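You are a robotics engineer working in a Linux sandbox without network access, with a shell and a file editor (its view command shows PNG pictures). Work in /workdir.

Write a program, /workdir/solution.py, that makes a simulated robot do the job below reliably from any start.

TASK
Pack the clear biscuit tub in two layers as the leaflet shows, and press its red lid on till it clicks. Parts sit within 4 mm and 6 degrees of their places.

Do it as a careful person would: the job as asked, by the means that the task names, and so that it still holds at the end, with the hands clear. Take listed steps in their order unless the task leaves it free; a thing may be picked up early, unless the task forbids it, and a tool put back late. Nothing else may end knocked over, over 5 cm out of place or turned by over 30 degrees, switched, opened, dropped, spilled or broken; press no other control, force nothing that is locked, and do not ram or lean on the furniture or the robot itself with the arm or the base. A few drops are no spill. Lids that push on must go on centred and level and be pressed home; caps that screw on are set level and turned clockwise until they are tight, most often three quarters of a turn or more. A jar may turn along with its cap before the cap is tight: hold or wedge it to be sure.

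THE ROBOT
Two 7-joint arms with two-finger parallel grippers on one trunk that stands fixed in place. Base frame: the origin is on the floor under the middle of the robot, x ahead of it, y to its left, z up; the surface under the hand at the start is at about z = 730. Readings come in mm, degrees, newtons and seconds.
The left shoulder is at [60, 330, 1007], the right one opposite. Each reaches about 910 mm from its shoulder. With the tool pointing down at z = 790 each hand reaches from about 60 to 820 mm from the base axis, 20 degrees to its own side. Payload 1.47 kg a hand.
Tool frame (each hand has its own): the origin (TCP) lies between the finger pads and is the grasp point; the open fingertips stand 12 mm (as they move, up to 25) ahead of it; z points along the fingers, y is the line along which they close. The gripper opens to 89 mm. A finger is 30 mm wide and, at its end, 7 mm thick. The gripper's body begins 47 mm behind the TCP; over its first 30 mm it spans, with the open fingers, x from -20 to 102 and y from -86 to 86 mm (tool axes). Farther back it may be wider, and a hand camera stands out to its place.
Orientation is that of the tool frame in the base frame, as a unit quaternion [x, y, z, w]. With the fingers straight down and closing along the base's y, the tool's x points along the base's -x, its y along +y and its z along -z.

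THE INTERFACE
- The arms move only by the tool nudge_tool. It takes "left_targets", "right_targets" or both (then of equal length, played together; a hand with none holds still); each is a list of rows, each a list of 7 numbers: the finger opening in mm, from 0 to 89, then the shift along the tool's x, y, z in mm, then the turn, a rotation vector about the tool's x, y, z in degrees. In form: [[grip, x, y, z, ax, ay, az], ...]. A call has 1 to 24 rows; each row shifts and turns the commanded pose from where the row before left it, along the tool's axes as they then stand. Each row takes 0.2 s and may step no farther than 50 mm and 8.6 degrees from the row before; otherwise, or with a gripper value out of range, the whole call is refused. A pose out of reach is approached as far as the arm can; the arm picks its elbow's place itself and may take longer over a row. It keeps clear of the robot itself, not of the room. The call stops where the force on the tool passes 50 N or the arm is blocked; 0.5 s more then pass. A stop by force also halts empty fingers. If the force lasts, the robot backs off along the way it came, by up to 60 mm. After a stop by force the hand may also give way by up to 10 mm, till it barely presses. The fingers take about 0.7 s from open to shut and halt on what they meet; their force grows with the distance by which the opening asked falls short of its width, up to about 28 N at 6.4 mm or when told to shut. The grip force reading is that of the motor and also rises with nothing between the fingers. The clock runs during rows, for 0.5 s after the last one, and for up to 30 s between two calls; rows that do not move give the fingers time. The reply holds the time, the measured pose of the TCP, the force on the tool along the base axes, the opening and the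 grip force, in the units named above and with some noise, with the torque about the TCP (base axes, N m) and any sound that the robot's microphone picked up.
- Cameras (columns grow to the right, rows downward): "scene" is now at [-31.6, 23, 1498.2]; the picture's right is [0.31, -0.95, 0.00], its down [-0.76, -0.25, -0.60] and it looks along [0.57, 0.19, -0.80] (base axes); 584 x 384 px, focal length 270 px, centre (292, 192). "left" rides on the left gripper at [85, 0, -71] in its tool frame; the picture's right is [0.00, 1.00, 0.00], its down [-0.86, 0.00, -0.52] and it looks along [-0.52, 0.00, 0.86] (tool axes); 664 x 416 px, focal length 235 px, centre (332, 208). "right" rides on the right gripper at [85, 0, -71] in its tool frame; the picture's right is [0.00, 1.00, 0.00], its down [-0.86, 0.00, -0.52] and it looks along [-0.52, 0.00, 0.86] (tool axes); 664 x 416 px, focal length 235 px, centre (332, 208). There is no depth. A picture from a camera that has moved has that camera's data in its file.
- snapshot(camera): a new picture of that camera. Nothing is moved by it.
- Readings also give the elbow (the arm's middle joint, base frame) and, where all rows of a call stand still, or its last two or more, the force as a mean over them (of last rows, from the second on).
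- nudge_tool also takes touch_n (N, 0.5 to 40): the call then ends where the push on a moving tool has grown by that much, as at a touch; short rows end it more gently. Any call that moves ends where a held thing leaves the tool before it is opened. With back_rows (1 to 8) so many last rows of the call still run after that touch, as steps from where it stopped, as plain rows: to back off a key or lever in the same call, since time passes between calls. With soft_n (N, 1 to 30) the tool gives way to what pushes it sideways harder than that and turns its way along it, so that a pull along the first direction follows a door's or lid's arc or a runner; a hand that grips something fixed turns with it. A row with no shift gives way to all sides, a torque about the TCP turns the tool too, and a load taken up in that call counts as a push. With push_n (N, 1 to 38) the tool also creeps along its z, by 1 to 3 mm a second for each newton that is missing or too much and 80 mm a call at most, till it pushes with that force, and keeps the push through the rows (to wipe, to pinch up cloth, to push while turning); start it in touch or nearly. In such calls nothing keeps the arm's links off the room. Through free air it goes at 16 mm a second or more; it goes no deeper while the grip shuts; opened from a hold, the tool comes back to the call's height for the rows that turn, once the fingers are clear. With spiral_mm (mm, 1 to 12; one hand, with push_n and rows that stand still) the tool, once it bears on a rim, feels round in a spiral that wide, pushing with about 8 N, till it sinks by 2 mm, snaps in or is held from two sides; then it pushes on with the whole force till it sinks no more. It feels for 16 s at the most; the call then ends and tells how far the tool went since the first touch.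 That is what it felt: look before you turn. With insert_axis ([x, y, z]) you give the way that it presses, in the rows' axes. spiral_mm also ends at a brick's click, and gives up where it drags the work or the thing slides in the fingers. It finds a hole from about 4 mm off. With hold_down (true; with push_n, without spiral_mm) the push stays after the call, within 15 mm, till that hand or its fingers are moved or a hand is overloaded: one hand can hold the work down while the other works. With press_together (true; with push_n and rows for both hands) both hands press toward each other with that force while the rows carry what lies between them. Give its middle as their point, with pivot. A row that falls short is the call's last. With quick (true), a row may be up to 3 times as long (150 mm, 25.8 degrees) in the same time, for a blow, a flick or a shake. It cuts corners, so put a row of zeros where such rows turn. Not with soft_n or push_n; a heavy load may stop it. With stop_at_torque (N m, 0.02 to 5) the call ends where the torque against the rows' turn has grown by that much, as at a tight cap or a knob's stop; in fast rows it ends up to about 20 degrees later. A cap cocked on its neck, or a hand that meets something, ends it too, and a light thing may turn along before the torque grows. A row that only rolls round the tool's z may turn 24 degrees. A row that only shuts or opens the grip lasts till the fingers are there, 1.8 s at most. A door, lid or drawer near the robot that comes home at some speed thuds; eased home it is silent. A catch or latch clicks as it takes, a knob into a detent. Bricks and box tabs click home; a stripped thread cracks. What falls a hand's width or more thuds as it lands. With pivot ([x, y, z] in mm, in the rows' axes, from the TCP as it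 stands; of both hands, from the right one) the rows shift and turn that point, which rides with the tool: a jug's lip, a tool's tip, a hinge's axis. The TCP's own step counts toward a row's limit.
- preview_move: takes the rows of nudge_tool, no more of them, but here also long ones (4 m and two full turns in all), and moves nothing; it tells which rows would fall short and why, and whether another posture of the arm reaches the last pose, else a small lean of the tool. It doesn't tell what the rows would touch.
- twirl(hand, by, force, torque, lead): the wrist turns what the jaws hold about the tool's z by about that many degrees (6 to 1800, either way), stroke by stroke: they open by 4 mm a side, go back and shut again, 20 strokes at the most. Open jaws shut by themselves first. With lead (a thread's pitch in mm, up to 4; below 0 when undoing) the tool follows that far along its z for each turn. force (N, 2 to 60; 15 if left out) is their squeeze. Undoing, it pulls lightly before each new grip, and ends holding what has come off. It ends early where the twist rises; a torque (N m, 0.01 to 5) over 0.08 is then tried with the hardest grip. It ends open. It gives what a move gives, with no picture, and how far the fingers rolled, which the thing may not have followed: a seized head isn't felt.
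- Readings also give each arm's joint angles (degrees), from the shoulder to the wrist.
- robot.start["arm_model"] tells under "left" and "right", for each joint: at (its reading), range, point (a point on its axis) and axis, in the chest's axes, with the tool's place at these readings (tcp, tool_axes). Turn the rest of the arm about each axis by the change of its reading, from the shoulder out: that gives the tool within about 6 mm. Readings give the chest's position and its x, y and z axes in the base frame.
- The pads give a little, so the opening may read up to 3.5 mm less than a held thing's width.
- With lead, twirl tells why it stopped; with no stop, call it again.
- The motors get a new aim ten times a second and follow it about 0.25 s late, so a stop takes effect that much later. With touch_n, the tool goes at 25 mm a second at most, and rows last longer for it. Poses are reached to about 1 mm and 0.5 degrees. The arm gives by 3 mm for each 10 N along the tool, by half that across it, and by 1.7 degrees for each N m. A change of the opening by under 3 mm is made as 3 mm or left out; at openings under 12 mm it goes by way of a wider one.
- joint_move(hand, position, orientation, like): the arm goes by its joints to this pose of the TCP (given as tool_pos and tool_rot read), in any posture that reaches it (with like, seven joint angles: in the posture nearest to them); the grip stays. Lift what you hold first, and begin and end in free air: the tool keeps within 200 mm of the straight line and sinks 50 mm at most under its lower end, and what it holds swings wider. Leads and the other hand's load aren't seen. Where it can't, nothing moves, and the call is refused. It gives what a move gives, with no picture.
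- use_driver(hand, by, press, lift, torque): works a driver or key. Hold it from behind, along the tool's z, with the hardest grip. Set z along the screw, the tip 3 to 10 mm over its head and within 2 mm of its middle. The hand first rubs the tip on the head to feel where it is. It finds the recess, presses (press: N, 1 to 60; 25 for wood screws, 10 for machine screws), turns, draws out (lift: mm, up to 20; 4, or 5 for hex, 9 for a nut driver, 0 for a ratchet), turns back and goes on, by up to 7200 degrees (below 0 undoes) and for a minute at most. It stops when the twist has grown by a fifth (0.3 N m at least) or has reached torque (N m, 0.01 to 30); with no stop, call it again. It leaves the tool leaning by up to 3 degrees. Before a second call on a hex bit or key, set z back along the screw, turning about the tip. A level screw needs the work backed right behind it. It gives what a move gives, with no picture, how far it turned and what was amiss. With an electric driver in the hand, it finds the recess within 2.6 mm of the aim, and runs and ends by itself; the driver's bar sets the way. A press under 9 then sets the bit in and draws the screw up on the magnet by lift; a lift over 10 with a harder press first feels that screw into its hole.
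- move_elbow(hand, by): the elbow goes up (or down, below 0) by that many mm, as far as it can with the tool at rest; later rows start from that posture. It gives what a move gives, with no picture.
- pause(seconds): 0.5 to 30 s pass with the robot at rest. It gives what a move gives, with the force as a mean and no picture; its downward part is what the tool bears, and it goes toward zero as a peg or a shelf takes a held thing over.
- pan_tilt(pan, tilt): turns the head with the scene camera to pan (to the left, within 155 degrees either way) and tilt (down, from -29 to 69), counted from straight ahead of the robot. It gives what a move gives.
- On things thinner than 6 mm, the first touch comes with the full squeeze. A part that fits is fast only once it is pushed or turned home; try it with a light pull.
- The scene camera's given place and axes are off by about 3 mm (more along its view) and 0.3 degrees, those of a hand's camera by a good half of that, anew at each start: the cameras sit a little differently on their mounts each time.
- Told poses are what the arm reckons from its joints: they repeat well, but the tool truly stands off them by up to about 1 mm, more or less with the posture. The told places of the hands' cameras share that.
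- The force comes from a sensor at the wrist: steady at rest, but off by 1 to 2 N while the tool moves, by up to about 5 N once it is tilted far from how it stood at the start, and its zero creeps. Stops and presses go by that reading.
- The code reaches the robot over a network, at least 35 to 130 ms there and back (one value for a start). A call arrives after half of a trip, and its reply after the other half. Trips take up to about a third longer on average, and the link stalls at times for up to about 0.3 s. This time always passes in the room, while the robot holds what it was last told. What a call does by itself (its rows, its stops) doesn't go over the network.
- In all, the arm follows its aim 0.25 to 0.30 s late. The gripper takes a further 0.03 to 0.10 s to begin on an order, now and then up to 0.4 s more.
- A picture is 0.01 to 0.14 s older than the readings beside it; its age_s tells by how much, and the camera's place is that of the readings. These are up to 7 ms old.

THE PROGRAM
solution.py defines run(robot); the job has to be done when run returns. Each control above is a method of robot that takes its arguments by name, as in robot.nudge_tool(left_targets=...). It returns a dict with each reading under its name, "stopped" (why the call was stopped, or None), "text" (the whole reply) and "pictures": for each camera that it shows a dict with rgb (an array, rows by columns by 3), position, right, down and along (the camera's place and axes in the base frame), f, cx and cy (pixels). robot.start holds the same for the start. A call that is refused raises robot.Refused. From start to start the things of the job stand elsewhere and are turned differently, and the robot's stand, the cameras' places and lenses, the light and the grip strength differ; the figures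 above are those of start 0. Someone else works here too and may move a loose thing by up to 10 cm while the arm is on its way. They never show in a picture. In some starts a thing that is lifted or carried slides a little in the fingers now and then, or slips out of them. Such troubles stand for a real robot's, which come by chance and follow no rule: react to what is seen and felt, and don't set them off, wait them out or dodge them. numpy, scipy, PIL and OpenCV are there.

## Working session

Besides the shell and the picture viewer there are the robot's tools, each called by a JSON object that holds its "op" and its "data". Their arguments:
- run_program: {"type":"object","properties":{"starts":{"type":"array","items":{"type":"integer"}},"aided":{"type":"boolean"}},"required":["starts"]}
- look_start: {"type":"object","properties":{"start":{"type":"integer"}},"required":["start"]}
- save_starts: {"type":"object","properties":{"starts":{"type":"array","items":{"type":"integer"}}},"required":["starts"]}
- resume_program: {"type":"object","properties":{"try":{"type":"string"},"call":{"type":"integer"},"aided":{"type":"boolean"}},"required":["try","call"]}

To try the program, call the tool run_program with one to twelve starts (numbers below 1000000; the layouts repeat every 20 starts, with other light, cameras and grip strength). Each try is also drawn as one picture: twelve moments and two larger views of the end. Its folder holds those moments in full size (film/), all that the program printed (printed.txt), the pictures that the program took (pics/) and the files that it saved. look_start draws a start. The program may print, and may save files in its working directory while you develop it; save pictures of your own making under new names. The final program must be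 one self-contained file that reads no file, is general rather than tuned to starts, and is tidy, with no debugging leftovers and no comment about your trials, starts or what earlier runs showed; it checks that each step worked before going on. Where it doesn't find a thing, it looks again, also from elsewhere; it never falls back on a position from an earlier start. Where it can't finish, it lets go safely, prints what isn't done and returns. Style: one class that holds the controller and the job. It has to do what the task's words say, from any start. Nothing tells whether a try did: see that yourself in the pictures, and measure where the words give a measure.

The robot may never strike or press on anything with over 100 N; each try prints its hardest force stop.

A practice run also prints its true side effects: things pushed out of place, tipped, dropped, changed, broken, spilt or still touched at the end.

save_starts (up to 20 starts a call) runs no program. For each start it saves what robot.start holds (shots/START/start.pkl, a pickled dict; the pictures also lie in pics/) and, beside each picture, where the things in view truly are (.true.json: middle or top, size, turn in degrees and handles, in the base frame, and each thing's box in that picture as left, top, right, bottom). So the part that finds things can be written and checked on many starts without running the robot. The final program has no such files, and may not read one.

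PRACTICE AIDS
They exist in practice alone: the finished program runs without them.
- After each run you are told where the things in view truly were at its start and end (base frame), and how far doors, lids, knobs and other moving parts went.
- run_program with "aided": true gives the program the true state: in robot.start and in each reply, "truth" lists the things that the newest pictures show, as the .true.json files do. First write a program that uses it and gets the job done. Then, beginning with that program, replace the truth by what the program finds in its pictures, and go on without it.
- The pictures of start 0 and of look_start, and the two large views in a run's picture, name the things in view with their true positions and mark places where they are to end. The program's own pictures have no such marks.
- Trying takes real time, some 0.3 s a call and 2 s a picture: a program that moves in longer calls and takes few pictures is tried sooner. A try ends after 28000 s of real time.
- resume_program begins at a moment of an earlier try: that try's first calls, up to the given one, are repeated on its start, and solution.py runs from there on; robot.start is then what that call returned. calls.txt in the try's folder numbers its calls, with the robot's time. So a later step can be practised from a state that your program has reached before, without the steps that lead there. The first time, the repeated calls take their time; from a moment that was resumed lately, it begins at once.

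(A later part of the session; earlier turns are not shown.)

```bash
cd /workdir && cat src/b_vision.py
```

```text
# ---------------------------------------------------------------- pictures

# The hand camera's nominal place in the tool frame; its x is the picture's right and its z the line of sight.
MOUNT = np.array([[0, -0.8559, -0.5171, 85.2], [1, 0, 0, 0], [0, -0.5171, 0.8559, -70.3], [0, 0, 0, 1]])


def table_colour(rgb):
    """The colour of the table, which is the greenest large area in view."""
    pixels = cv2.blur(rgb.astype(np.float32), (5, 5))[::3, ::3].reshape(-1, 3) + 1
    pixels = pixels[pixels[:, 1] > 70]
    hue = np.log(pixels[:, [0, 2]] / pixels[:, [1]])
    low, high = np.percentile(hue[:, 0], (4, 12))
    chosen = (hue[:, 0] >= low) & (hue[:, 0] <= high)
    for _ in range(5):
        chosen = np.linalg.norm(hue - np.median(hue[chosen], axis=0), axis=1) < 0.03
    return np.median(pixels[chosen], axis=0)


def make_view(picture, camera, table):
    """A picture in units of the table's colour, with its camera's pose and its colour channels."""
    image = picture['rgb'].astype(np.float32) / table.astype(np.float32)
    soft = cv2.GaussianBlur(image, (0, 0), 1.2) + 0.02
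    warm, blue = np.log(soft[..., 0] / soft[..., 1]), np.log(soft[..., 2] / soft[..., 1])
    bare = (abs(warm) < 0.055) & (abs(blue) < 0.07) & (soft[..., 1] > 0.35)
    level = np.median(soft[..., 1][bare]) if bare.mean() > 0.03 else 1.0
    r, g, b = cv2.split(image / level)
    light = soft[..., 1] / level
    return Record(
        camera=camera, f=picture['f'], centre=np.array([picture['cx'], picture['cy']]) - 0.5,
        seen=np.ones(r.shape, np.uint8), warm=warm, blue=blue, light=light,
        channels={'yellow': (r + g) / 2 - b, 'red': r + b - 2 * g, 'white': b, 'orange': r - 1.38 * g,
                  'dark': -np.maximum(r, g), 'rim': cv2.GaussianBlur(np.log((r + 0.05) / (g + 0.05)), (0, 0), 0.8),
                  'bright': np.log((r + 2 * g + b) / 4 + 0.05)},
        areas={'table': bare,
               'glass': (abs(warm - 0.02) < 0.09) & (abs(blue) < 0.07) & (light > 0.4) & (light < 1.35),
               'yellow': (blue < -0.45) & (warm > 0.2) & (warm < 0.75) & (light > 0.25),
               'red': (warm > 0.6) & (blue > -0.25),
               'white': (warm > 0.06) & (warm < 0.2) & (abs(blue) < 0.1) & (light > 0.95)})


def project(view, points):
    local = (np.asarray(points, float) - view.camera[:3, 3]) @ view.camera[:3, :3]
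    return view.centre + view.f * local[..., :2] / np.maximum(local[..., 2:], 1.0)


def on_plane(view, pixels, height):
    """Where the rays through these pixels meet a level plane."""
    slopes = (np.asarray(pixels, float) - view.centre) / view.f
    rays = np.concatenate([slopes, np.ones_like(slopes[..., :1])], -1) @ view.camera[:3, :3].T
    eye = view.camera[:3, 3]
    return eye + rays * ((height - eye[2]) / np.minimum(rays[..., 2:], -1e-3))


def sample(image, pixels):
    grid = np.asarray(pixels, np.float32)
    flat = grid if grid.ndim == 3 else grid.reshape(1, -1, 2)
    return cv2.remap(image.astype(np.float32, copy=False), flat, None, cv2.INTER_LINEAR).reshape(grid.shape[:-1])


def hide(view, pieces, margin=3):
    """A copy of the view in which what lies behind these convex pieces counts as unseen."""
    cover = np.zeros_like(view.seen)
    for piece in pieces:
        cv2.fillConvexPoly(cover, cv2.convexHull(np.round(project(view, piece)).astype(np.int32)), 1)
    cover = cv2.dilate(cover, np.ones((2 * margin + 1,) * 2, np.uint8))
    return Record(**{**vars(view), 'seen': view.seen & (1 - cover)})


# ---------------------------------------------------------------- fitting outlines

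def contour(shape, T, eye):
    """The points of a shape that form its outline as seen from the eye, with their normals, in its own frame."""
    if shape.profile is None:
        return shape.points, shape.normals
    eye = apply(np.linalg.inv(T), eye)
    inward = np.sum((eye - shape.points) * shape.normals, axis=1)
    angles = np.arctan2(shape.profile[:, 0] - inward[:, None], eye[2] - shape.profile[:, 1])
    chosen = shape.profile[np.argmax(angles, axis=1)]
    points = shape.points + shape.normals * chosen[:, :1] + np.outer(chosen[:, 1], (0, 0, 1))
    # Seen at a flat angle, the tub's far rim is lost among reflections.
    keep = angles.max(axis=1) < np.radians(38 if shape.channel == 'rim' else 180)
    return points[keep], shape.normals[keep]


def probe(view, shape, T, reach):
    """Edge strength across the outline, within reach pixels, and how the outline moves with the pose."""
    points, normals = contour(shape, T, view.camera[:3, 3])
    tangents = getattr(shape, 'tangents', np.cross((0, 0, 1), normals))
    pixels = project(view, apply(T, points))
    along = project(view, apply(T, points + 0.1 * tangents)) - pixels
    along /= np.linalg.norm(along, axis=1, keepdims=True) + 1e-9
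    across = along[:, ::-1] * (1, -1)
    across *= np.sign(np.sum(across * (project(view, apply(T, points + 0.1 * normals)) - pixels), axis=1))[:, None]
    motion = np.stack([np.sum((project(view, apply(T @ twist(step), points)) - pixels) * across, axis=1) / 0.01
                       for step in 0.01 * np.eye(6)], axis=1)
    offsets = np.arange(-reach, reach + 0.1, 0.25)
    grid = pixels[:, None] + offsets[:, None] * across[:, None]

    def at(channel, shift):
        return np.mean([sample(view.channels[channel], grid + shift * across[:, None] + k * along[:, None])
                        for k in (-2, 0, 2)], axis=0)

    def line(channel, width, contrast):
        middle, inside, outside = at(channel, 0) / contrast, at(channel, -width) / contrast, at(channel, width) / contrast
        rise = np.minimum(middle - (inside + outside) / 2, 2 * (middle - np.maximum(inside, outside)) + 0.5)
        return 2 * np.tanh(rise / 2)

    if shape.channel == 'rim':
        strength = 0.7 * (line('rim', 3.5, 0.015) + line('bright', 2.0, 0.05))
    else:
        strength = sum(at(shape.channel, -k) - at(shape.channel, k) for k in (0.5, 1.5)) / 0.3
    seen = sample(view.seen, grid) > 0.99
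    return Record(offsets=offsets, strength=strength * seen, motion=motion, seen=seen[:, len(offsets) // 2],
                  points=points, normals=normals)


def sweep(view, shape, T, shift, turn):
    """The level pose within shift mm and turn degrees of T whose outline lies on the strongest edges."""
    scale = view.f / np.linalg.norm(T[:3, 3] - view.camera[:3, 3])
    lever = np.radians(np.linalg.norm(shape.points, axis=1).max())
    edges = probe(view, shape, T, np.ceil(1.3 * scale * (shift + turn * lever)) + 1)
    shifts = np.linspace(-shift, shift, 2 * int(np.clip(shift * scale, 1, 12)) + 1)
    turns = np.linspace(-turn, turn, 2 * int(np.clip(np.ceil(turn * lever * scale), 0, 8)) + 1)
    steps = np.array([(x, y, 0, 0, 0, a) for x, y, a in product(shifts, shifts, turns)])
    columns = np.clip(np.round((steps @ edges.motion.T - edges.offsets[0]) * 4), 0, len(edges.offsets) - 1).astype(int)
    support = cv2.dilate(np.tanh(np.maximum(edges.strength, 0) / 2), np.ones((1, 5), np.uint8))
    votes = support[np.arange(len(support)), columns].sum(axis=1)
    return T @ twist(steps[np.argmax(votes - 0.1 * np.linalg.norm(steps, axis=1))])


def fit(view, shape, T, spread, search=None):
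    """Moves the pose T until the shape's outline lies on the picture's edges.

    spread is the doubt in each of the six degrees of freedom. The result holds the pose, the share of the visible
    outline that has an edge, and the doubt that remains.
    """
    if search:
        T = sweep(view, shape, T, *search)
    start, prior = T, np.diag(1 / np.square(np.maximum(spread, 1e-3)))
    for reach in (4, 3, 2, 2):
        edges = probe(view, shape, T, reach)
        rows = np.arange(len(edges.seen))
        peak = np.argmax(edges.strength * np.exp(-0.5 * (edges.offsets / reach) ** 2), axis=1)
        near = abs(edges.offsets - edges.offsets[peak][:, None]) <= 1.5
        top = (edges.strength * near).max(axis=1)
        hump = np.maximum(edges.strength - 0.75 * top[:, None], 0) * near
        error = hump @ edges.offsets / (hump.sum(axis=1) + 1e-9)
        found = edges.seen & (top > 0.4) & (abs(error) < reach - 0.3)
        step, known = np.zeros(6), between(start, T)
        for width in (reach, reach / 2, 0.7, 0.5, 0.5):
            left = error - edges.motion @ step
            weight = found * np.minimum(top, 1) / (1 + (left / width) ** 2) ** 2
            normal = (edges.motion.T * weight) @ edges.motion + prior
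            step = np.linalg.solve(normal, (edges.motion.T * weight) @ error - prior @ known)
        T = T @ twist(step)
    good = found & (abs(left) < 1.0)
    return Record(pose=T, share=np.sum(good * np.minimum(top, 1)) / max(edges.seen.sum(), 1), visible=edges.seen.mean(),
                  doubt=np.sqrt(np.diag(np.linalg.inv(normal))), dbg=(edges, left, found))


def solid(half_x, half_y, radius, profile, channel, step=3.0):
    """A part's shape: its plan, and its profile as (outward offset, height) pairs."""
    points, normals = outline(half_x, half_y, radius, step)
    return Record(half=np.array([half_x, half_y]), radius=radius, points=points, normals=normals,
                  profile=np.array(profile, float), channel=channel)


SHAPES = {
    'tub': solid(82.5, 57.5, 9, [(0, 60.3)], 'rim'),
    'wells': solid(79.4, 54.4, 9.5, [(0, 0.5), (0, 1.7)], 'yellow'),
    'ribs': solid(79.3, 54.3, 9.5, [(0, 1.4), (0, 2.2)], 'white'),
    'lid': solid(87.5, 62.5, 12.5, [(0, 4.2), (0, 9.3), (-1, 10.3)], 'red'),
    'biscuit': solid(15, 15, 15, [(-2.5, 0), (-1.1, 3), (-0.55, 7), (-1.2, 12), (-3.5, 16), (-7.5, 19), (-12, 20.5)],
                     'yellow', 2.0),
    'stick': solid(29.1, 7.6, 4, [(0, 2), (0, 12.1), (-2, 14.1)], 'yellow', 2.0),
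}


def finger_edges(opening):
    """Straight edges of the open fingers that stand out against what lies behind them, in the camera's nominal frame."""
    face, tip = opening / 2, tip_lead(opening)
    edges = [((-14.5, face, tip - 33), (-14.5, face, tip - 5), (0, -1, 0)),
             ((-10, face, tip - 0.5), (11, face, tip - 0.5), (0, -1, 0)),
             ((15, face + 3, tip), (15, face + 6, tip), (0, 0, 1)),
             ((15, face + 7.8, tip - 9), (15, face + 7.8, tip - 2), (0, 1, 0)),
             ((8.5, face + 13.7, tip - 30), (8.5, face + 13.7, tip - 10), (0, 1, 0))]
    rows = []
    for side, (start, end, normal) in product((1, -1), np.array(edges, float)):
        rows += [np.array([point, (end - start) / np.linalg.norm(end - start), normal]) * (1, side, 1)
                 for point in np.linspace(start, end, 10)]
    points, tangents, normals = np.swapaxes(rows, 0, 1)
    return Record(points=apply(np.linalg.inv(MOUNT), points), tangents=tangents @ MOUNT[:3, :3],
                  normals=normals @ MOUNT[:3, :3], profile=None, channel='dark')


def find_mount(pictures, opening, table):
    """Where a hand's camera truly sits, from where it sees its own open fingers, or None."""
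    brightest = {**pictures[0], 'rgb': np.max([picture['rgb'] for picture in pictures], axis=0)}
    view, shape = make_view(brightest, np.eye(4), table), finger_edges(opening)
    edges = probe(view, shape, np.eye(4), 16)
    steps = np.array([(*step, 0, 0, 0) for step in product(np.arange(-5.4, 5.5, 0.6), repeat=3)])
    columns = np.clip(np.round((steps @ edges.motion.T + 16) * 4), 0, 128).astype(int)
    votes = np.tanh(edges.strength / 4)[np.arange(len(edges.seen)), columns].sum(axis=1)
    result = fit(view, shape, twist(steps[np.argmax(votes)]), (10, 10, 10, 0.1, 0.1, 0.5))
    return pose(0.25) @ MOUNT @ np.linalg.inv(result.pose) if result.share > 0.8 else None


# ---------------------------------------------------------------- searching

def plan_distance(points, half, radius=0.0):
    """Signed distance in plan from a rectangle with rounded corners."""
    gap = abs(np.asarray(points, float)[..., :2]) - np.asarray(half) + radius
    return np.linalg.norm(np.maximum(gap, 0), axis=-1) + np.minimum(gap.max(axis=-1), 0) - radius


def candidates(views, kind, height, centre, span):
    """Level poses at which the pictures have a patch of about the part's colour and plan, the likeliest first."""
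    shape = SHAPES[kind]
    cell = 3.0 if shape.half[0] > 50 else 2.0
    xs, ys = (np.arange(c - s, c + s, cell) for c, s in zip(centre, span))

    def from_above(layer, rise):
        points = np.stack(np.meshgrid(xs, ys, height + rise, indexing='ij'), axis=-1)[:, :, 0]
        total, count = 0.0, 0.0
        for view in views:
            pixels = project(view, points)
            total = total + sample(cv2.blur(layer(view) * view.seen.astype(np.float32), (2, 2)), pixels)
            count = count + sample(view.seen, pixels)
        return total / np.maximum(count, 1.0)

    def greyness(view):
        return np.clip(view.warm / 0.03, -1, 1.5) * view.areas['glass']

    def ridges(view):
        rim = view.channels['rim']
        ridge = np.clip((rim - cv2.GaussianBlur(rim, (0, 0), 2.5)) / 0.005, -1.5, 1.5)
        return ridge * cv2.erode(view.areas['glass'].astype(np.uint8), np.ones((7, 7), np.uint8))

    if kind == 'tub':
        terms = [(from_above(lambda view: greyness(view) - ~view.areas['glass'] * 1.0, 4), -99, -4, 0.5),
                 (from_above(greyness, 4), 4, 14, -0.5), (from_above(ridges, 60), -2, 2, 1.0)]
    else:
        rise = shape.profile[:, 1].mean()
        own = from_above(lambda view: view.areas[shape.channel], rise)
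        other = from_above(lambda view: ~view.areas[shape.channel], rise)
        terms = [(own - other, -99, -2, 1.0), (own, 5, 12, -1.0)]
        if shape.half[0] > 50:
            terms.append((from_above(lambda view: view.areas['table'], 0), 5, 12, 0.3))
    size = int((np.linalg.norm(shape.half) + 15) / cell)
    stencil = np.stack(np.meshgrid(*[cell * np.arange(-size, size + 1)] * 2, 0.0, indexing='ij'), axis=-1)[:, :, 0]
    yaws = [0.0] if kind == 'biscuit' else np.arange(0, 180, 3.0 if kind == 'tub' else 6.0)
    scores = []
    for yaw in yaws:
        distance = plan_distance(apply(pose(yaw=-yaw), stencil), shape.half, shape.radius)
        bands = [((distance > low) & (distance < high)).astype(np.float32) for _, low, high, _ in terms]
        scores.append(sum(weight * cv2.filter2D(layer, -1, band / band.sum(), borderType=cv2.BORDER_CONSTANT)
                          for (layer, _, _, weight), band in zip(terms, bands)))
    best, turned = np.max(scores, axis=0), np.argmax(scores, axis=0)
    peaks = np.argwhere((best == cv2.dilate(best, np.ones((11, 11), np.uint8))) & (best > 0.3))
    peaks = sorted(peaks, key=lambda peak: -best[tuple(peak)])[:6 if shape.half[0] > 50 else 24]
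    return [pose(xs[i], ys[j], height, yaws[turned[i, j]]) for i, j in peaks]


def measure(view, kind, T, shift=6.0, turn=4.0):
    """Fits a part that stands level near the pose T."""
    turn = 0.0 if kind == 'biscuit' else turn * (2 if kind == 'stick' else 1)
    return fit(view, SHAPES[kind], T, (shift, shift, 0.7, 0, 0, turn), (shift, turn))


def convincing(result, share=0.62):
    return result.share > share and result.visible > 0.3 and result.doubt[:2].max() < 1.2


def locate(views, kind, height, centre, span):
    """The parts of a kind that stand at this height within span of the centre, the best fit first."""
    found = []
    for guess in candidates(views, kind, height, centre, span):
        results = [result for result in (measure(view, kind, guess, 12.0 if kind == 'tub' else 6.0) for view in views)
                   if convincing(result, 0.72)]
        if results:
            found.append(min(results, key=lambda result: result.doubt[:2].max()))
    found.sort(key=lambda result: -result.share)
    return [result for k, result in enumerate(found)
            if all(np.linalg.norm(result.pose[:2, 3] - other.pose[:2, 3]) > 14 for other in found[:k])]
```

```bash
cd /workdir && cat src/c_plan.py; cat /tmp/t11.py; cat dev/t_fit.py dev/ld.py
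```

```text
# ---------------------------------------------------------------- the parts and their places

NAMES = {'tub': 'tub', 'wells': 'well insert', 'biscuit': 'pineapple biscuit', 'ribs': 'ribbed insert',
         'stick': 'cheese stick', 'lid': 'lid'}
RIM = 62.0                                            # the tub's height
SHEET = 4.0                                           # how far a baking sheet lifts what lies on it
SAFE = TABLE + RIM + 14                               # nothing that travels hangs lower than this
SEAT = {'wells': 4.0, 'ribs': 33.0, 'lid': 55.5}      # the height of their undersides in the packed tub
LAYER = {'biscuit': 'wells', 'stick': 'ribs'}
SLOTS = {'biscuit': [pose(x, y, 3) for y in (28, -28) for x in (-50, 50, 0)],
         'stick': [pose(x, 0, 3, 90) for x in (-56, 56, -23, 23)]}

# The upright blocks that a part is made of: x, y, half length, half width, corner radius, height.
BLOCKS = {
    'wells': [(0, 0, 79.5, 54.5, 9, 3), (0, 0, 16, 5, 1, 28)] + [(x, y, 4, 4, 4, 29) for x in (-71, 71) for y in (-47, 47)],
    'ribs': [(0, 0, 79.5, 54.5, 9, 3), (0, 0, 4, 15, 1, 23)],
    'lid': [(0, 0, 87.5, 62.5, 12, 10), (0, 0, 27.5, 8, 1, 35)],
    'biscuit': [(0, 0, 15, 15, 15, 20)],
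    'stick': [(0, 0, 29.5, 8, 3, 15)],
    'tub': [(0, y, 84, 1.5, 0, RIM) for y in (-57.5, 57.5)] + [(x, 0, 1.5, 59, 0, RIM) for x in (-82.5, 82.5)]
           + [(x, y, 4, 4, 3, RIM) for x in (-81, 81) for y in (-56, 56)],
}


def part_pieces(kind, T):
    """Corners of a part's blocks."""
    return [apply(T, box((x - a, x + a), (y - b, y + b), (0, top))) for x, y, a, b, _, top in BLOCKS[kind]]


def clearance(points, parts, wall):
    """For each set of points, the least distance to these parts and to the leaflet.

    The parts count as solid below their tops, so the result also holds for the way straight up. The leaflet leans back
    by about 20 degrees from its foot, which is no nearer than x = wall.
    """
    gaps = ((wall - points[..., 0]) * 0.94 + (points[..., 2] - TABLE) * 0.34).min(axis=-1)
    heights = points[..., 2].reshape(-1, points.shape[-2]).min(axis=0)
    for kind, T in parts:
        for x, y, a, b, radius, top in BLOCKS[kind]:
            low = heights < T[2, 3] + top + 10
            if low.any():
                local = apply(np.linalg.inv(T), points[..., low, :]) - (x, y, top)
                side, above = plan_distance(local, (a, b), radius), local[..., 2]
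                gap = np.hypot(np.maximum(side, 0), np.maximum(above, 0)) + np.minimum(np.maximum(side, above), 0)
                gaps = np.minimum(gaps, gap.min(axis=-1))
    return gaps


def rear(kind, T):
    """How far from the robot a part extends."""
    return apply(T, SHAPES[kind].points)[:, 0].max()


# ---------------------------------------------------------------- grasps and reach

SIDE = {'left': 1, 'right': -1}


def make_grasp(yaw, pitch, roll, width, centre, depth, floor, cost, squeeze, spare):
    """The tool's pose in a part's frame: the pads reach up to depth past the centre, but stay above the floor."""
    G = hand_pose((0, 0, 0), yaw, pitch, roll)
    drop = 15 * abs(G[2, 0]) + (width / 2 + 7) * abs(G[2, 1])
    depth = min(depth, (centre[2] - floor - drop) / -G[2, 2])
    G[:3, 3] = np.array(centre) + (depth - tip_lead(width)) * G[:3, 2]
    return Record(pose=G, width=width, depth=depth, ask=max(width - squeeze, 0), wide=width + spare,
                  loose=width + min(spare, 5), cost=cost + (pitch / 12) ** 2 + (roll / 8) ** 2)


def all_grasps():
    grasps = {kind: [] for kind in NAMES}
    for pitch in (-15, -10, -5, 0, 5, 10, 15, 20, 25, 30):
        for kind, yaw, width, height, floor, cost in (
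                ('wells', 0, 10, 20, 10, 0), ('wells', 90, 32, 20, 8, 0.5), ('ribs', 90, 8, 17, 9, 0),
                ('ribs', 0, 30, 17, 6, 0.5), ('lid', 90, 55, 25, 13, 0), ('lid', 0, 16, 25, 13, 1.5)):
            grasps[kind].append(make_grasp(yaw, pitch, 0, width, (0, 0, height), 15, floor, cost, 20, 14))
        grasps['stick'].append(make_grasp(90, pitch, 0, 58, (0, 0, 10), 4, 3.5, 0.3, 4.5, 10))
        for along, roll in product((0, -26, 26), (0, -5, 5)):
            grasps['stick'].append(make_grasp(0, pitch, roll, 15.5, (along, 0, 10), 4, 3.5, abs(along) / 20, 4.5, 10))
        for roll in (0, -5, 5, -8, 8, -11, 11):
            grasps['biscuit'].append(make_grasp(0, pitch, roll, 28.5, (0, 0, 8), 2.5, 1.2, 0, 3.5, 11))
    return {kind: [grasp for grasp in options if grasp.depth >= 0] for kind, options in grasps.items()}


GRASPS = all_grasps()


def wrist_turn(hand, T):
    """The hand's yaw from the line of its arm, counted the way in which its wrist has room."""
    yaw = np.arctan2(-T[..., 1, 0], -T[..., 0, 0])
    line = np.arctan2(T[..., 1, 3] - 330 * SIDE[hand], T[..., 0, 3] - 60)
    return wrap(SIDE[hand] * np.degrees(yaw - line) - 95) + 95


def strain(hand, T):
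    """How awkward these tool poses are for an arm; infinite if it can't take them."""
    axis = T[..., :3, 2]
    wrist = T[..., :3, 3] - 247 * axis - (60, 330 * SIDE[hand], 1007)
    along = np.sum(wrist * axis, axis=-1)
    stretch = np.hypot(along, np.linalg.norm(wrist - along[..., None] * axis, axis=-1) - 76)
    turn = abs(wrist_turn(hand, T) - 95)
    cost = (np.maximum(stretch - 590, 0) / 25) ** 2 + (np.maximum(turn - 80, 0) / 20) ** 2
    return np.where((stretch < 638) & (turn < 103), cost, np.inf)


def turns_of(kind):
    """The turns about the vertical that leave a part looking the same."""
    return np.array([pose(yaw=yaw) for yaw in range(0, 360, 5 if kind == 'biscuit' else 180)])


def hover(T, cloud, height=SAFE):
    """The pose straight above T at which the lowest of these tool points is at the height."""
    return shifted(T, z=height - apply(T, cloud)[:, 2].min())


def posture_costs(hand, poses, lift):
    """The strain of working at these poses and above them; hands whose camera is on the robot's side see better."""
    return np.maximum(strain(hand, poses), strain(hand, pose(z=lift) @ poses)) + 0.3 * (1 + poses[:, 0, 0])


def best_pose(poses, costs, opening, parts, wall):
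    """The cheapest of these tool poses once the room round the gripper is counted in: its cost, pose and room."""
    usable = np.isfinite(costs)
    if not usable.any():
        return np.inf, None, 0.0
    poses = poses[usable]
    points = gripper_cloud(opening) @ np.swapaxes(poses[:, :3, :3], 1, 2) + poses[:, None, :3, 3]
    room = clearance(points, parts, wall)
    costs = costs[usable] + np.where(room > 0.3, np.maximum(4 - room, 0) ** 2, np.inf)
    best = np.argmin(costs)
    return costs[best], poses[best], room[best]


def plan_transfers(kind, source, target, parts, wall, hands):
    """The best few ways to take a part from the source to the target, each with its hand, grasp and tool poses."""
    options = []
    for hand, grasp in product(hands, GRASPS[kind]):
        ends = [T @ turns_of(kind) @ grasp.pose for T in (source, target)]
        costs = [posture_costs(hand, poses, SAFE + 15 - T[2, 3]) for poses, T in zip(ends, (source, target))]
        options.append((grasp.cost + costs[0].min() + costs[1].min(), hand, grasp, ends, costs))
    nearby = [[(other, T) for other, T in parts if np.linalg.norm(T[:2, 3] - end[:2, 3]) < SHAPES[other].half[0] + reach]
              for end, reach in ((source, 110), (target, 60))]
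    plans = []
    for least, hand, grasp, ends, costs in sorted(options, key=lambda option: option[0]):
        if not np.isfinite(least) or (len(plans) >= 4 and least > plans[0].cost):
            break
        put_cost, put, room = best_pose(ends[1], costs[1], grasp.loose, nearby[1], wall)
        if np.isfinite(put_cost):
            take_cost, take, _ = best_pose(ends[0], costs[0], grasp.wide, nearby[0], max(wall, rear(kind, source) + 8))
            if np.isfinite(take_cost):
                plans.append(Record(hand=hand, grasp=grasp, take=take, put=put, room=room,
                                    cost=grasp.cost + take_cost + put_cost))
                plans.sort(key=lambda plan: plan.cost)
    return plans[:6]
exec(open('/workdir/dev/t_fit.py').read()); exec(open('/workdir/src/c_plan.py').read())
import json,glob,time
print(len(gripper_cloud(33.0)),{k:len(v) for k,v in GRASPS.items()})
def layout(s):
    th={}
    for f in glob.glob(f'/workdir/shots/{s}/pics/*.true.json'):
        j=json.load(open(f)); j=j if isinstance(j,list) else j.get('things',j)
        for t in j:
            if t['name'] in NM: th[t['name'],tuple(t['centre'])]=t
    return [(NM[t['name']],pose(*t['centre'][:2],t['centre'][2]-t['size'][2]/2,t['yaw']+(90 if NM[t['name']]=='stick' else 0))) for t in th.values()]
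NM={'biscuit tub':'tub','well insert':'wells','ribbed insert':'ribs','tub lid':'lid','pineapple biscuit':'biscuit','cheese stick':'stick'}
import sys
for s in map(int,sys.argv[1:]):
    L=layout(s); tub=[T for k,T in L if k=='tub'][0]; tub=pose(*tub[:3,3],wrap(yaw_of(tub)+90,180)-90); wall=rear('tub',tub)+8; out=f'{s}:'; t0=time.time()
    for kind in('wells','biscuit','ribs','stick','lid'):
        tg=[tub@pose(z=SEAT[kind])] if kind in SEAT else [tub@pose(z=SEAT[LAYER[kind]])@S for S in SLOTS[kind]]
        src=sorted([T for k,T in L if k==kind],key=lambda T:np.linalg.norm(T[:2,3]-tub[:2,3])); out+=' '+kind
        for S,T in zip(src,tg):
            L=[(k,X) for k,X in L if X is not S]
            P=plan_transfers(kind,S,T,L,wall,('left','right')); L.append((kind,T))
            if not P: out+=' NONE'; continue
            p=P[0]; a=hand_angles(p.put); out+=f" {p.hand[0]}{p.grasp.width:.0f}({a[0]:.0f},{a[1]:.0f},{a[2]:.0f})r{min(p.room,9):.1f}c{p.cost:.0f}"
    print(out,round(time.time()-t0))
import sys; sys.path.insert(0,'/workdir/dev')
from ld import *
exec(open('/workdir/src/a_head.py').read()+open('/workdir/src/b_vision.py').read())
np.set_printoptions(precision=2,suppress=True,linewidth=200)
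NAMES={'biscuit tub':'tub','well insert':'wells','ribbed insert':'ribs','tub lid':'lid','pineapple biscuit':'biscuit','cheese stick':'stick'}
def told(p):
    T=np.eye(4); T[:3,:3]=np.c_[p['right'],p['down'],p['along']]; T[:3,3]=p['position']; return T
def tool(x):
    T=np.eye(4); T[:3,:3]=Rotation.from_quat(x['rot']).as_matrix(); T[:3,3]=x['pos']; return T
def tpose(t):
    k=NAMES[t['name']]
    return pose(*t['centre'][:2],t['foot_top_z'][0] if k not in('biscuit','stick') else t['foot_top_z'][0],t['yaw']+(90 if k=='stick' else 0))
def mkview(x,tab,mount=None,useTold=False):
    T=told(x['pic'])@np.linalg.inv(MOUNT) if useTold else tool(x)
    v=make_view(x['pic'],T@(MOUNT if mount is None else mount),tab)
    v.tool=T
    return hide(v,[apply(T,p) for p in gripper_pieces(x['opening'])])
def draw(x,v,fits,scale=2):
    im=cv2.resize(x['pic']['rgb'],None,fx=scale,fy=scale,interpolation=cv2.INTER_CUBIC)
    m=cv2.resize(v.seen,None,fx=scale,fy=scale,interpolation=cv2.INTER_NEAREST)
    cs,_=cv2.findContours(1-m,cv2.RETR_LIST,cv2.CHAIN_APPROX_SIMPLE); cv2.drawContours(im,cs,-1,(0,255,255),1)
    for r in fits:
        e,left,found=r.dbg
        for p,l,f,s in zip(project(v,apply(r.pose,e.points)),left,found,e.seen):
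            if s: cv2.circle(im,tuple(int(q) for q in (p+0.5)*scale),1,(0,0,255) if f and abs(l)<1 else (255,0,255),-1)
    return im[::-1,::-1]
import pickle,numpy as np
from PIL import Image, ImageDraw
def views(s,run='010'):
    v=pickle.load(open(f'/workdir/runs/{run}_start{s}/views.pkl','rb'))
    return v
def sheet(ims,out,cols,scale=1.0,labels=None):
    I=[Image.fromarray(np.ascontiguousarray(i)) for i in ims]
    I=[i.resize((int(i.width*scale),int(i.height*scale)),Image.LANCZOS) for i in I]
    w=max(i.width for i in I);h=max(i.height for i in I)
    M=Image.new('RGB',(w*cols,h*((len(I)+cols-1)//cols)))
    for k,i in enumerate(I):
        if labels: ImageDraw.Draw(i).text((4,4),str(labels[k]),fill=(255,0,255))
        M.paste(i,((k%cols)*w,(k//cols)*h))
    M.save(out)
```

```bash
cd /workdir && cat solution.py; cat dev/base.py; cat dev/bundle.py; cat runs/007_start0/calls.txt | head -80; ls runs/007_start0
```

```text
import numpy as np, pickle
from scipy.spatial.transform import Rotation as Rot

def down(yaw=0.0, pitch=0.0, roll=0.0):
    R=np.diag([-1.,1.,-1.])
    return Rot.from_euler('ZYX',[yaw,-pitch,roll],degrees=True).as_matrix()@R

class Base:
    def __init__(s,robot):
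        s.r=robot; s.last=dict(robot.start)
        s.grip={h:float(min(89,s.last[h+'_opening'])) for h in('left','right')}
        s.log=[]
        s.cmd={h:s.pose(h) for h in s.grip}
    def pose(s,h):
        return np.array(s.last[h+'_tool_pos'],float), Rot.from_quat(s.last[h+'_tool_rot']).as_matrix()
    def rows(s,h,p,R,g,step=45,turn=8.0):
        p0,R0=s.cmd[h]
        rv=Rot.from_matrix(R0.T@R).as_rotvec(degrees=True)
        n=int(max(1,np.ceil(np.linalg.norm(p-p0)/step),np.ceil(np.linalg.norm(rv)/turn)))
        out=[];Rk=R0
        for k in range(n):
            out.append([float(g),*map(float,Rk.T@(p-p0)/n),*map(float,rv/n)])
            Rk=Rk@Rot.from_rotvec(rv/n,degrees=True).as_matrix()
        return out
    def go(s,h,p=None,R=None,g=None,step=45,still=0,tag='',**kw):
        if g is not None: s.grip[h]=g
        if R is None: R=s.cmd[h][1]
        p=np.array(s.cmd[h][0] if p is None else p,float)
        rows=s.rows(h,p,R,s.grip[h],step)+[[s.grip[h],0,0,0,0,0,0]]*still
        for i in range(0,len(rows),24):
            r=s.r.nudge_tool(**{h+'_targets':rows[i:i+24]},**kw)
            s.last.update(r)
            if r['stopped']: break
        q,Q=s.pose(h)
        if r['stopped'] and 'line' in r['stopped']:
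            p0=s.cmd[h][0]; d=(p-p0)/np.linalg.norm(p-p0)
            s.cmd[h]=(p0+d*(d@(q-p0)),R)
        else: s.cmd[h]=(q,Q) if r['stopped'] else (p,R)
        extra={k:v for k,v in r.items() if not(k.startswith(('left','right','chest','head')) or k.startswith('stopped') or k in('text','time','truth','pictures','stopped'))}
        print(tag,h[0],'t',s.last['time'],'to',p.round(1),'err',(q-p).round(1),np.round(Rot.from_matrix(Q@R.T).as_rotvec(degrees=True),1),'F',s.last[h+'_force'],'open',s.last[h+'_opening'],s.last[h+'_gripper_force'],'J7',s.last[h+'_joint angles'][6],(s.last['stopped'] or '')[:70],extra or '')
        return s.last
    def snap(s,c):
        r=s.r.snapshot(camera=c); s.last.update(r)
        s.log.append(dict(s.last))
        return r['pictures'][c]
    def truth(s,names=None):
        for t in s.last.get('truth',[]):
            if names is None or any(n in t['name'] for n in names): print('   T',t['name'],t['centre'],t['yaw'],t['tilt'],t['foot_top_z'])
def run(robot):
    import io,contextlib
    b=Base(robot); L='left'; Rr='right'
    T={}
    def upd():
        for n in {t['name'] for t in b.last.get('truth',[])}: T[n]=[t for t in b.last['truth'] if t['name']==n]
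    upd(); out=[]
    def snap(h,tag):
        b.last.update(robot.pause(seconds=0.6))
        p=b.snap(h); b.log.clear(); out.append(dict(tag=tag,hand=h,pic=p,truth=b.last['truth'],pos=b.last[h+'_tool_pos'],rot=b.last[h+'_tool_rot'],opening=b.last[h+'_opening'])); upd()
    def xy(n): return np.mean([t['centre'][:2] for t in T[n]],0)
    def view(h,p,yw,tag,off=(0,0)):
        R=down(yw); p=np.array(p,float)+R@[*off,0]; S=np.array([60,330 if h==L else -330,1007.])
        for k in (0,5,-5,10,-10,15,-15,None):
            if k is None: return
            R=down(yw,k); v=p-247*R[:,2]-S; a=v@R[:,2]
            if np.hypot(a,np.linalg.norm(v-a*R[:,2])-76)<635: break
        b.go(h,p,R); snap(h,tag)
    with contextlib.redirect_stdout(io.StringIO()):
        b.go(Rr,[500,-200,1000],down(0,-8)); b.go(L,[500,260,1000],down(0,-8))
        snap(L,'survey'); snap(Rr,'survey')
        b.go(L,[400,450,1000],down(45))
        for n,tag in (('pineapple biscuit','biscuits'),('tub lid','lid')):
            for yw,z,off in ((-10,850,(0,0)),(-10,900,(-50,0)),(-100,850,(0,0)),(-190,850,(0,0)),(-100,930,(-40,30))): view(Rr,[*xy(n),z],yw,tag,off)
        b.go(Rr,[400,-450,950],down(-45))
        for n,tag,z0 in (('ribbed insert','ribbed',850),('well insert','well',850),('cheese stick','sticks',850),('biscuit tub','tub',870)):
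            y0=T['biscuit tub'][0]['yaw']%180-90 if tag=='tub' else 10
            for yw,z,off in ((0,0,(0,0)),(0,30,(-50,0)),(90,0,(0,0)),(90,-10,(-40,0)),(180,0,(0,0)),(135,60,(-40,30)),(90,60,(0,-40))): view(L,[*xy(n),z0+z],y0+yw,tag,off)
    pickle.dump(out,open('views.pkl','wb'))
import numpy as np, pickle
from scipy.spatial.transform import Rotation as Rot

def down(yaw=0.0, pitch=0.0, roll=0.0):
    R=np.diag([-1.,1.,-1.])
    return Rot.from_euler('ZYX',[yaw,-pitch,roll],degrees=True).as_matrix()@R

class Base:
    def __init__(s,robot):
        s.r=robot; s.last=dict(robot.start)
        s.grip={h:float(min(89,s.last[h+'_opening'])) for h in('left','right')}
        s.log=[]
        s.cmd={h:s.pose(h) for h in s.grip}
    def pose(s,h):
        return np.array(s.last[h+'_tool_pos'],float), Rot.from_quat(s.last[h+'_tool_rot']).as_matrix()
    def rows(s,h,p,R,g,step=45,turn=8.0):
        p0,R0=s.cmd[h]
        rv=Rot.from_matrix(R0.T@R).as_rotvec(degrees=True)
        n=int(max(1,np.ceil(np.linalg.norm(p-p0)/step),np.ceil(np.linalg.norm(rv)/turn)))
        out=[];Rk=R0
        for k in range(n):
            out.append([float(g),*map(float,Rk.T@(p-p0)/n),*map(float,rv/n)])
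            Rk=Rk@Rot.from_rotvec(rv/n,degrees=True).as_matrix()
        return out
    def go(s,h,p=None,R=None,g=None,step=45,still=0,tag='',**kw):
        if g is not None: s.grip[h]=g
        if R is None: R=s.cmd[h][1]
        p=np.array(s.cmd[h][0] if p is None else p,float)
        rows=s.rows(h,p,R,s.grip[h],step)+[[s.grip[h],0,0,0,0,0,0]]*still
        for i in range(0,len(rows),24):
            r=s.r.nudge_tool(**{h+'_targets':rows[i:i+24]},**kw)
            s.last.update(r)
            if r['stopped']: break
        q,Q=s.pose(h)
        if r['stopped'] and 'line' in r['stopped']:
            p0=s.cmd[h][0]; d=(p-p0)/np.linalg.norm(p-p0)
            s.cmd[h]=(p0+d*(d@(q-p0)),R)
        else: s.cmd[h]=(q,Q) if r['stopped'] else (p,R)
        extra={k:v for k,v in r.items() if not(k.startswith(('left','right','chest','head')) or k.startswith('stopped') or k in('text','time','truth','pictures','stopped'))}
        print(tag,h[0],'t',s.last['time'],'to',p.round(1),'err',(q-p).round(1),np.round(Rot.from_matrix(Q@R.T).as_rotvec(degrees=True),1),'F',s.last[h+'_force'],'open',s.last[h+'_opening'],s.last[h+'_gripper_force'],'J7',s.last[h+'_joint angles'][6],(s.last['stopped'] or '')[:70],extra or '')
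        return s.last
    def snap(s,c):
        r=s.r.snapshot(camera=c); s.last.update(r)
        s.log.append(dict(s.last))
        return r['pictures'][c]
    def truth(s,names=None):
        for t in s.last.get('truth',[]):
            if names is None or any(n in t['name'] for n in names): print('   T',t['name'],t['centre'],t['yaw'],t['tilt'],t['foot_top_z'])
exec(open('/workdir/dev/t_fit.py').read())
from scipy.optimize import least_squares
def measure_(v,shape,T):
    e=probe(v,shape,T,3)
    pix=project(v,apply(T,e.points)); nn=project(v,apply(T,e.points+0.1*np.cross((0,0,1),e.normals)))-pix
    nn/=np.linalg.norm(nn,axis=1,keepdims=True); ac=nn[:,::-1]*(1,-1)
    ac*=np.sign(np.sum(ac*(project(v,apply(T,e.points+0.1*e.normals))-pix),1))[:,None]
    pk=np.argmax(e.strength,1); top=e.strength.max(1)
    hump=np.maximum(e.strength-0.75*top[:,None],0)*(abs(e.offsets-e.offsets[pk][:,None])<=1.5)
    err=hump@e.offsets/(hump.sum(1)+1e-9); ok=e.seen&(top>0.6)&(abs(err)<2.5)
    return Record(P=e.points[ok],N=e.normals[ok],pix=(pix+err[:,None]*ac)[ok],ac=ac[ok])
def gather(V,hand,useTold):
    tab=table_colour([x for x in V if x['hand']==hand][0]['pic']['rgb']); obs=[]; T0={}
    for x in V:
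        if x['hand']!=hand: continue
        v=mkview(x,tab,useTold=useTold)
        for t in x['truth']:
            k=NAMES.get(t['name'])
            if k not in('wells','ribs','lid'): continue
            T=tpose(t); T0.setdefault(k,T); T=T0[k]
            r=fit(v,SHAPES[k],T,[5,5,4,1,1,3],(6,3)); r=fit(v,SHAPES[k],r.pose,[5,5,4,1,1,3])
            if r.share>0.7 and r.visible>0.6:
                m=measure_(v,SHAPES[k],r.pose); m.k=k; m.tool=v.tool; m.tag=x['tag']; obs.append(m)
    return obs,T0
def solve(obs,T0,free_f=False,grow=None):
    ks=sorted({o.k for o in obs})
    def res(p,split=False):
        M=pose(*p[:3])@MOUNT@twist(np.r_[0,0,0,p[3:6]]); out=[]
        for i,o in enumerate(obs):
            j=8+3*ks.index(o.k); T=T0[o.k]@twist([p[j],p[j+1],0,0,0,p[j+2]])
            C=o.tool@M; l=(apply(T,o.P+(0 if grow is None else grow(o)))-C[:3,3])@C[:3,:3]; s=l[:,:2]/l[:,2:]
            s=s*(1+p[7]*1e-2*np.sum(s*s,1,keepdims=True))
            out.append(np.sum((o.pix-(np.array([331.5,207.5])+235.3*(1+p[6]/100)*s))*o.ac,1)*0.5)
        if split: return out
        return np.r_[np.concatenate(out),p[:3]/30,p[3:6]/0.2,p[6:8]/(5 if free_f else 1e-3),p[8:]/0.8]
    r=least_squares(res,np.zeros(8+3*len(ks)),loss='soft_l1',f_scale=0.3)
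    return r.x,[o*2 for o in res(r.x,True)],ks
if __name__=='__main__':
  for s in (1,2,3,4,8,10,13,19):
    V=views(s)
    for hand in('left','right'):
        obs,T0=gather(V,hand,True)
        for ff in (False,True):
            p,r,ks=solve(obs,T0,ff)
            print(s,hand[0],len(obs),p[:8],'rms',np.median(abs(np.concatenate(r))).round(2),p[8:] if not ff else '')
1 1.7 s nudge_tool
2 3.9 s nudge_tool
3 5.2 s nudge_tool
4 6.1 s nudge_tool
5 10.4 s nudge_tool
6 11.3 s nudge_tool
7 12.2 s nudge_tool
8 13.2 s nudge_tool
9 17.6 s nudge_tool
10 18.5 s nudge_tool
11 19.4 s nudge_tool
12 20.3 s nudge_tool
13 24.7 s nudge_tool
14 25.6 s nudge_tool
15 26.5 s nudge_tool
16 27.6 s nudge_tool
17 33.2 s nudge_tool
18 34.1 s nudge_tool
19 35.1 s nudge_tool
20 36.0 s nudge_tool
21 40.5 s nudge_tool
22 41.4 s nudge_tool
23 42.4 s nudge_tool
24 43.2 s nudge_tool
25 47.6 s nudge_tool
26 48.6 s nudge_tool
27 49.5 s nudge_tool
28 50.4 s nudge_tool
29 54.1 s nudge_tool
30 55.1 s nudge_tool
31 56.0 s nudge_tool
32 56.9 s nudge_tool
33 60.5 s nudge_tool
34 61.5 s nudge_tool
35 62.9 s nudge_tool
36 65.5 s nudge_tool
37 66.7 s nudge_tool
38 66.8 s snapshot
39 67.9 s nudge_tool
40 70.2 s nudge_tool
41 71.3 s nudge_tool
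42 71.5 s snapshot
43 72.8 s nudge_tool
44 75.5 s nudge_tool
45 77.4 s nudge_tool
46 78.6 s nudge_tool
47 80.5 s nudge_tool
48 81.6 s nudge_tool
49 83.9 s nudge_tool
50 87.2 s nudge_tool
51 90.1 s nudge_tool
52 92.7 s nudge_tool
53 94.4 s nudge_tool
54 95.7 s nudge_tool
55 97.2 s nudge_tool
56 98.5 s nudge_tool
57 102.0 s nudge_tool
58 103.3 s nudge_tool
59 106.0 s nudge_tool
60 107.1 s nudge_tool
61 108.6 s nudge_tool
62 109.9 s nudge_tool
63 112.8 s nudge_tool
64 113.7 s nudge_tool
65 115.4 s nudge_tool
66 116.3 s nudge_tool
67 119.9 s nudge_tool
68 121.1 s nudge_tool
69 122.8 s nudge_tool
70 124.0 s nudge_tool
71 124.2 s snapshot
72 126.9 s nudge_tool
73 127.1 s snapshot
74 130.2 s nudge_tool
75 130.4 s snapshot
76 131.8 s nudge_tool
77 134.3 s nudge_tool
78 135.4 s nudge_tool
79 137.3 s nudge_tool
80 137.5 s snapshot
calls.txt
film
film.png
log.pkl
pics
printed.txt
solution.py
```

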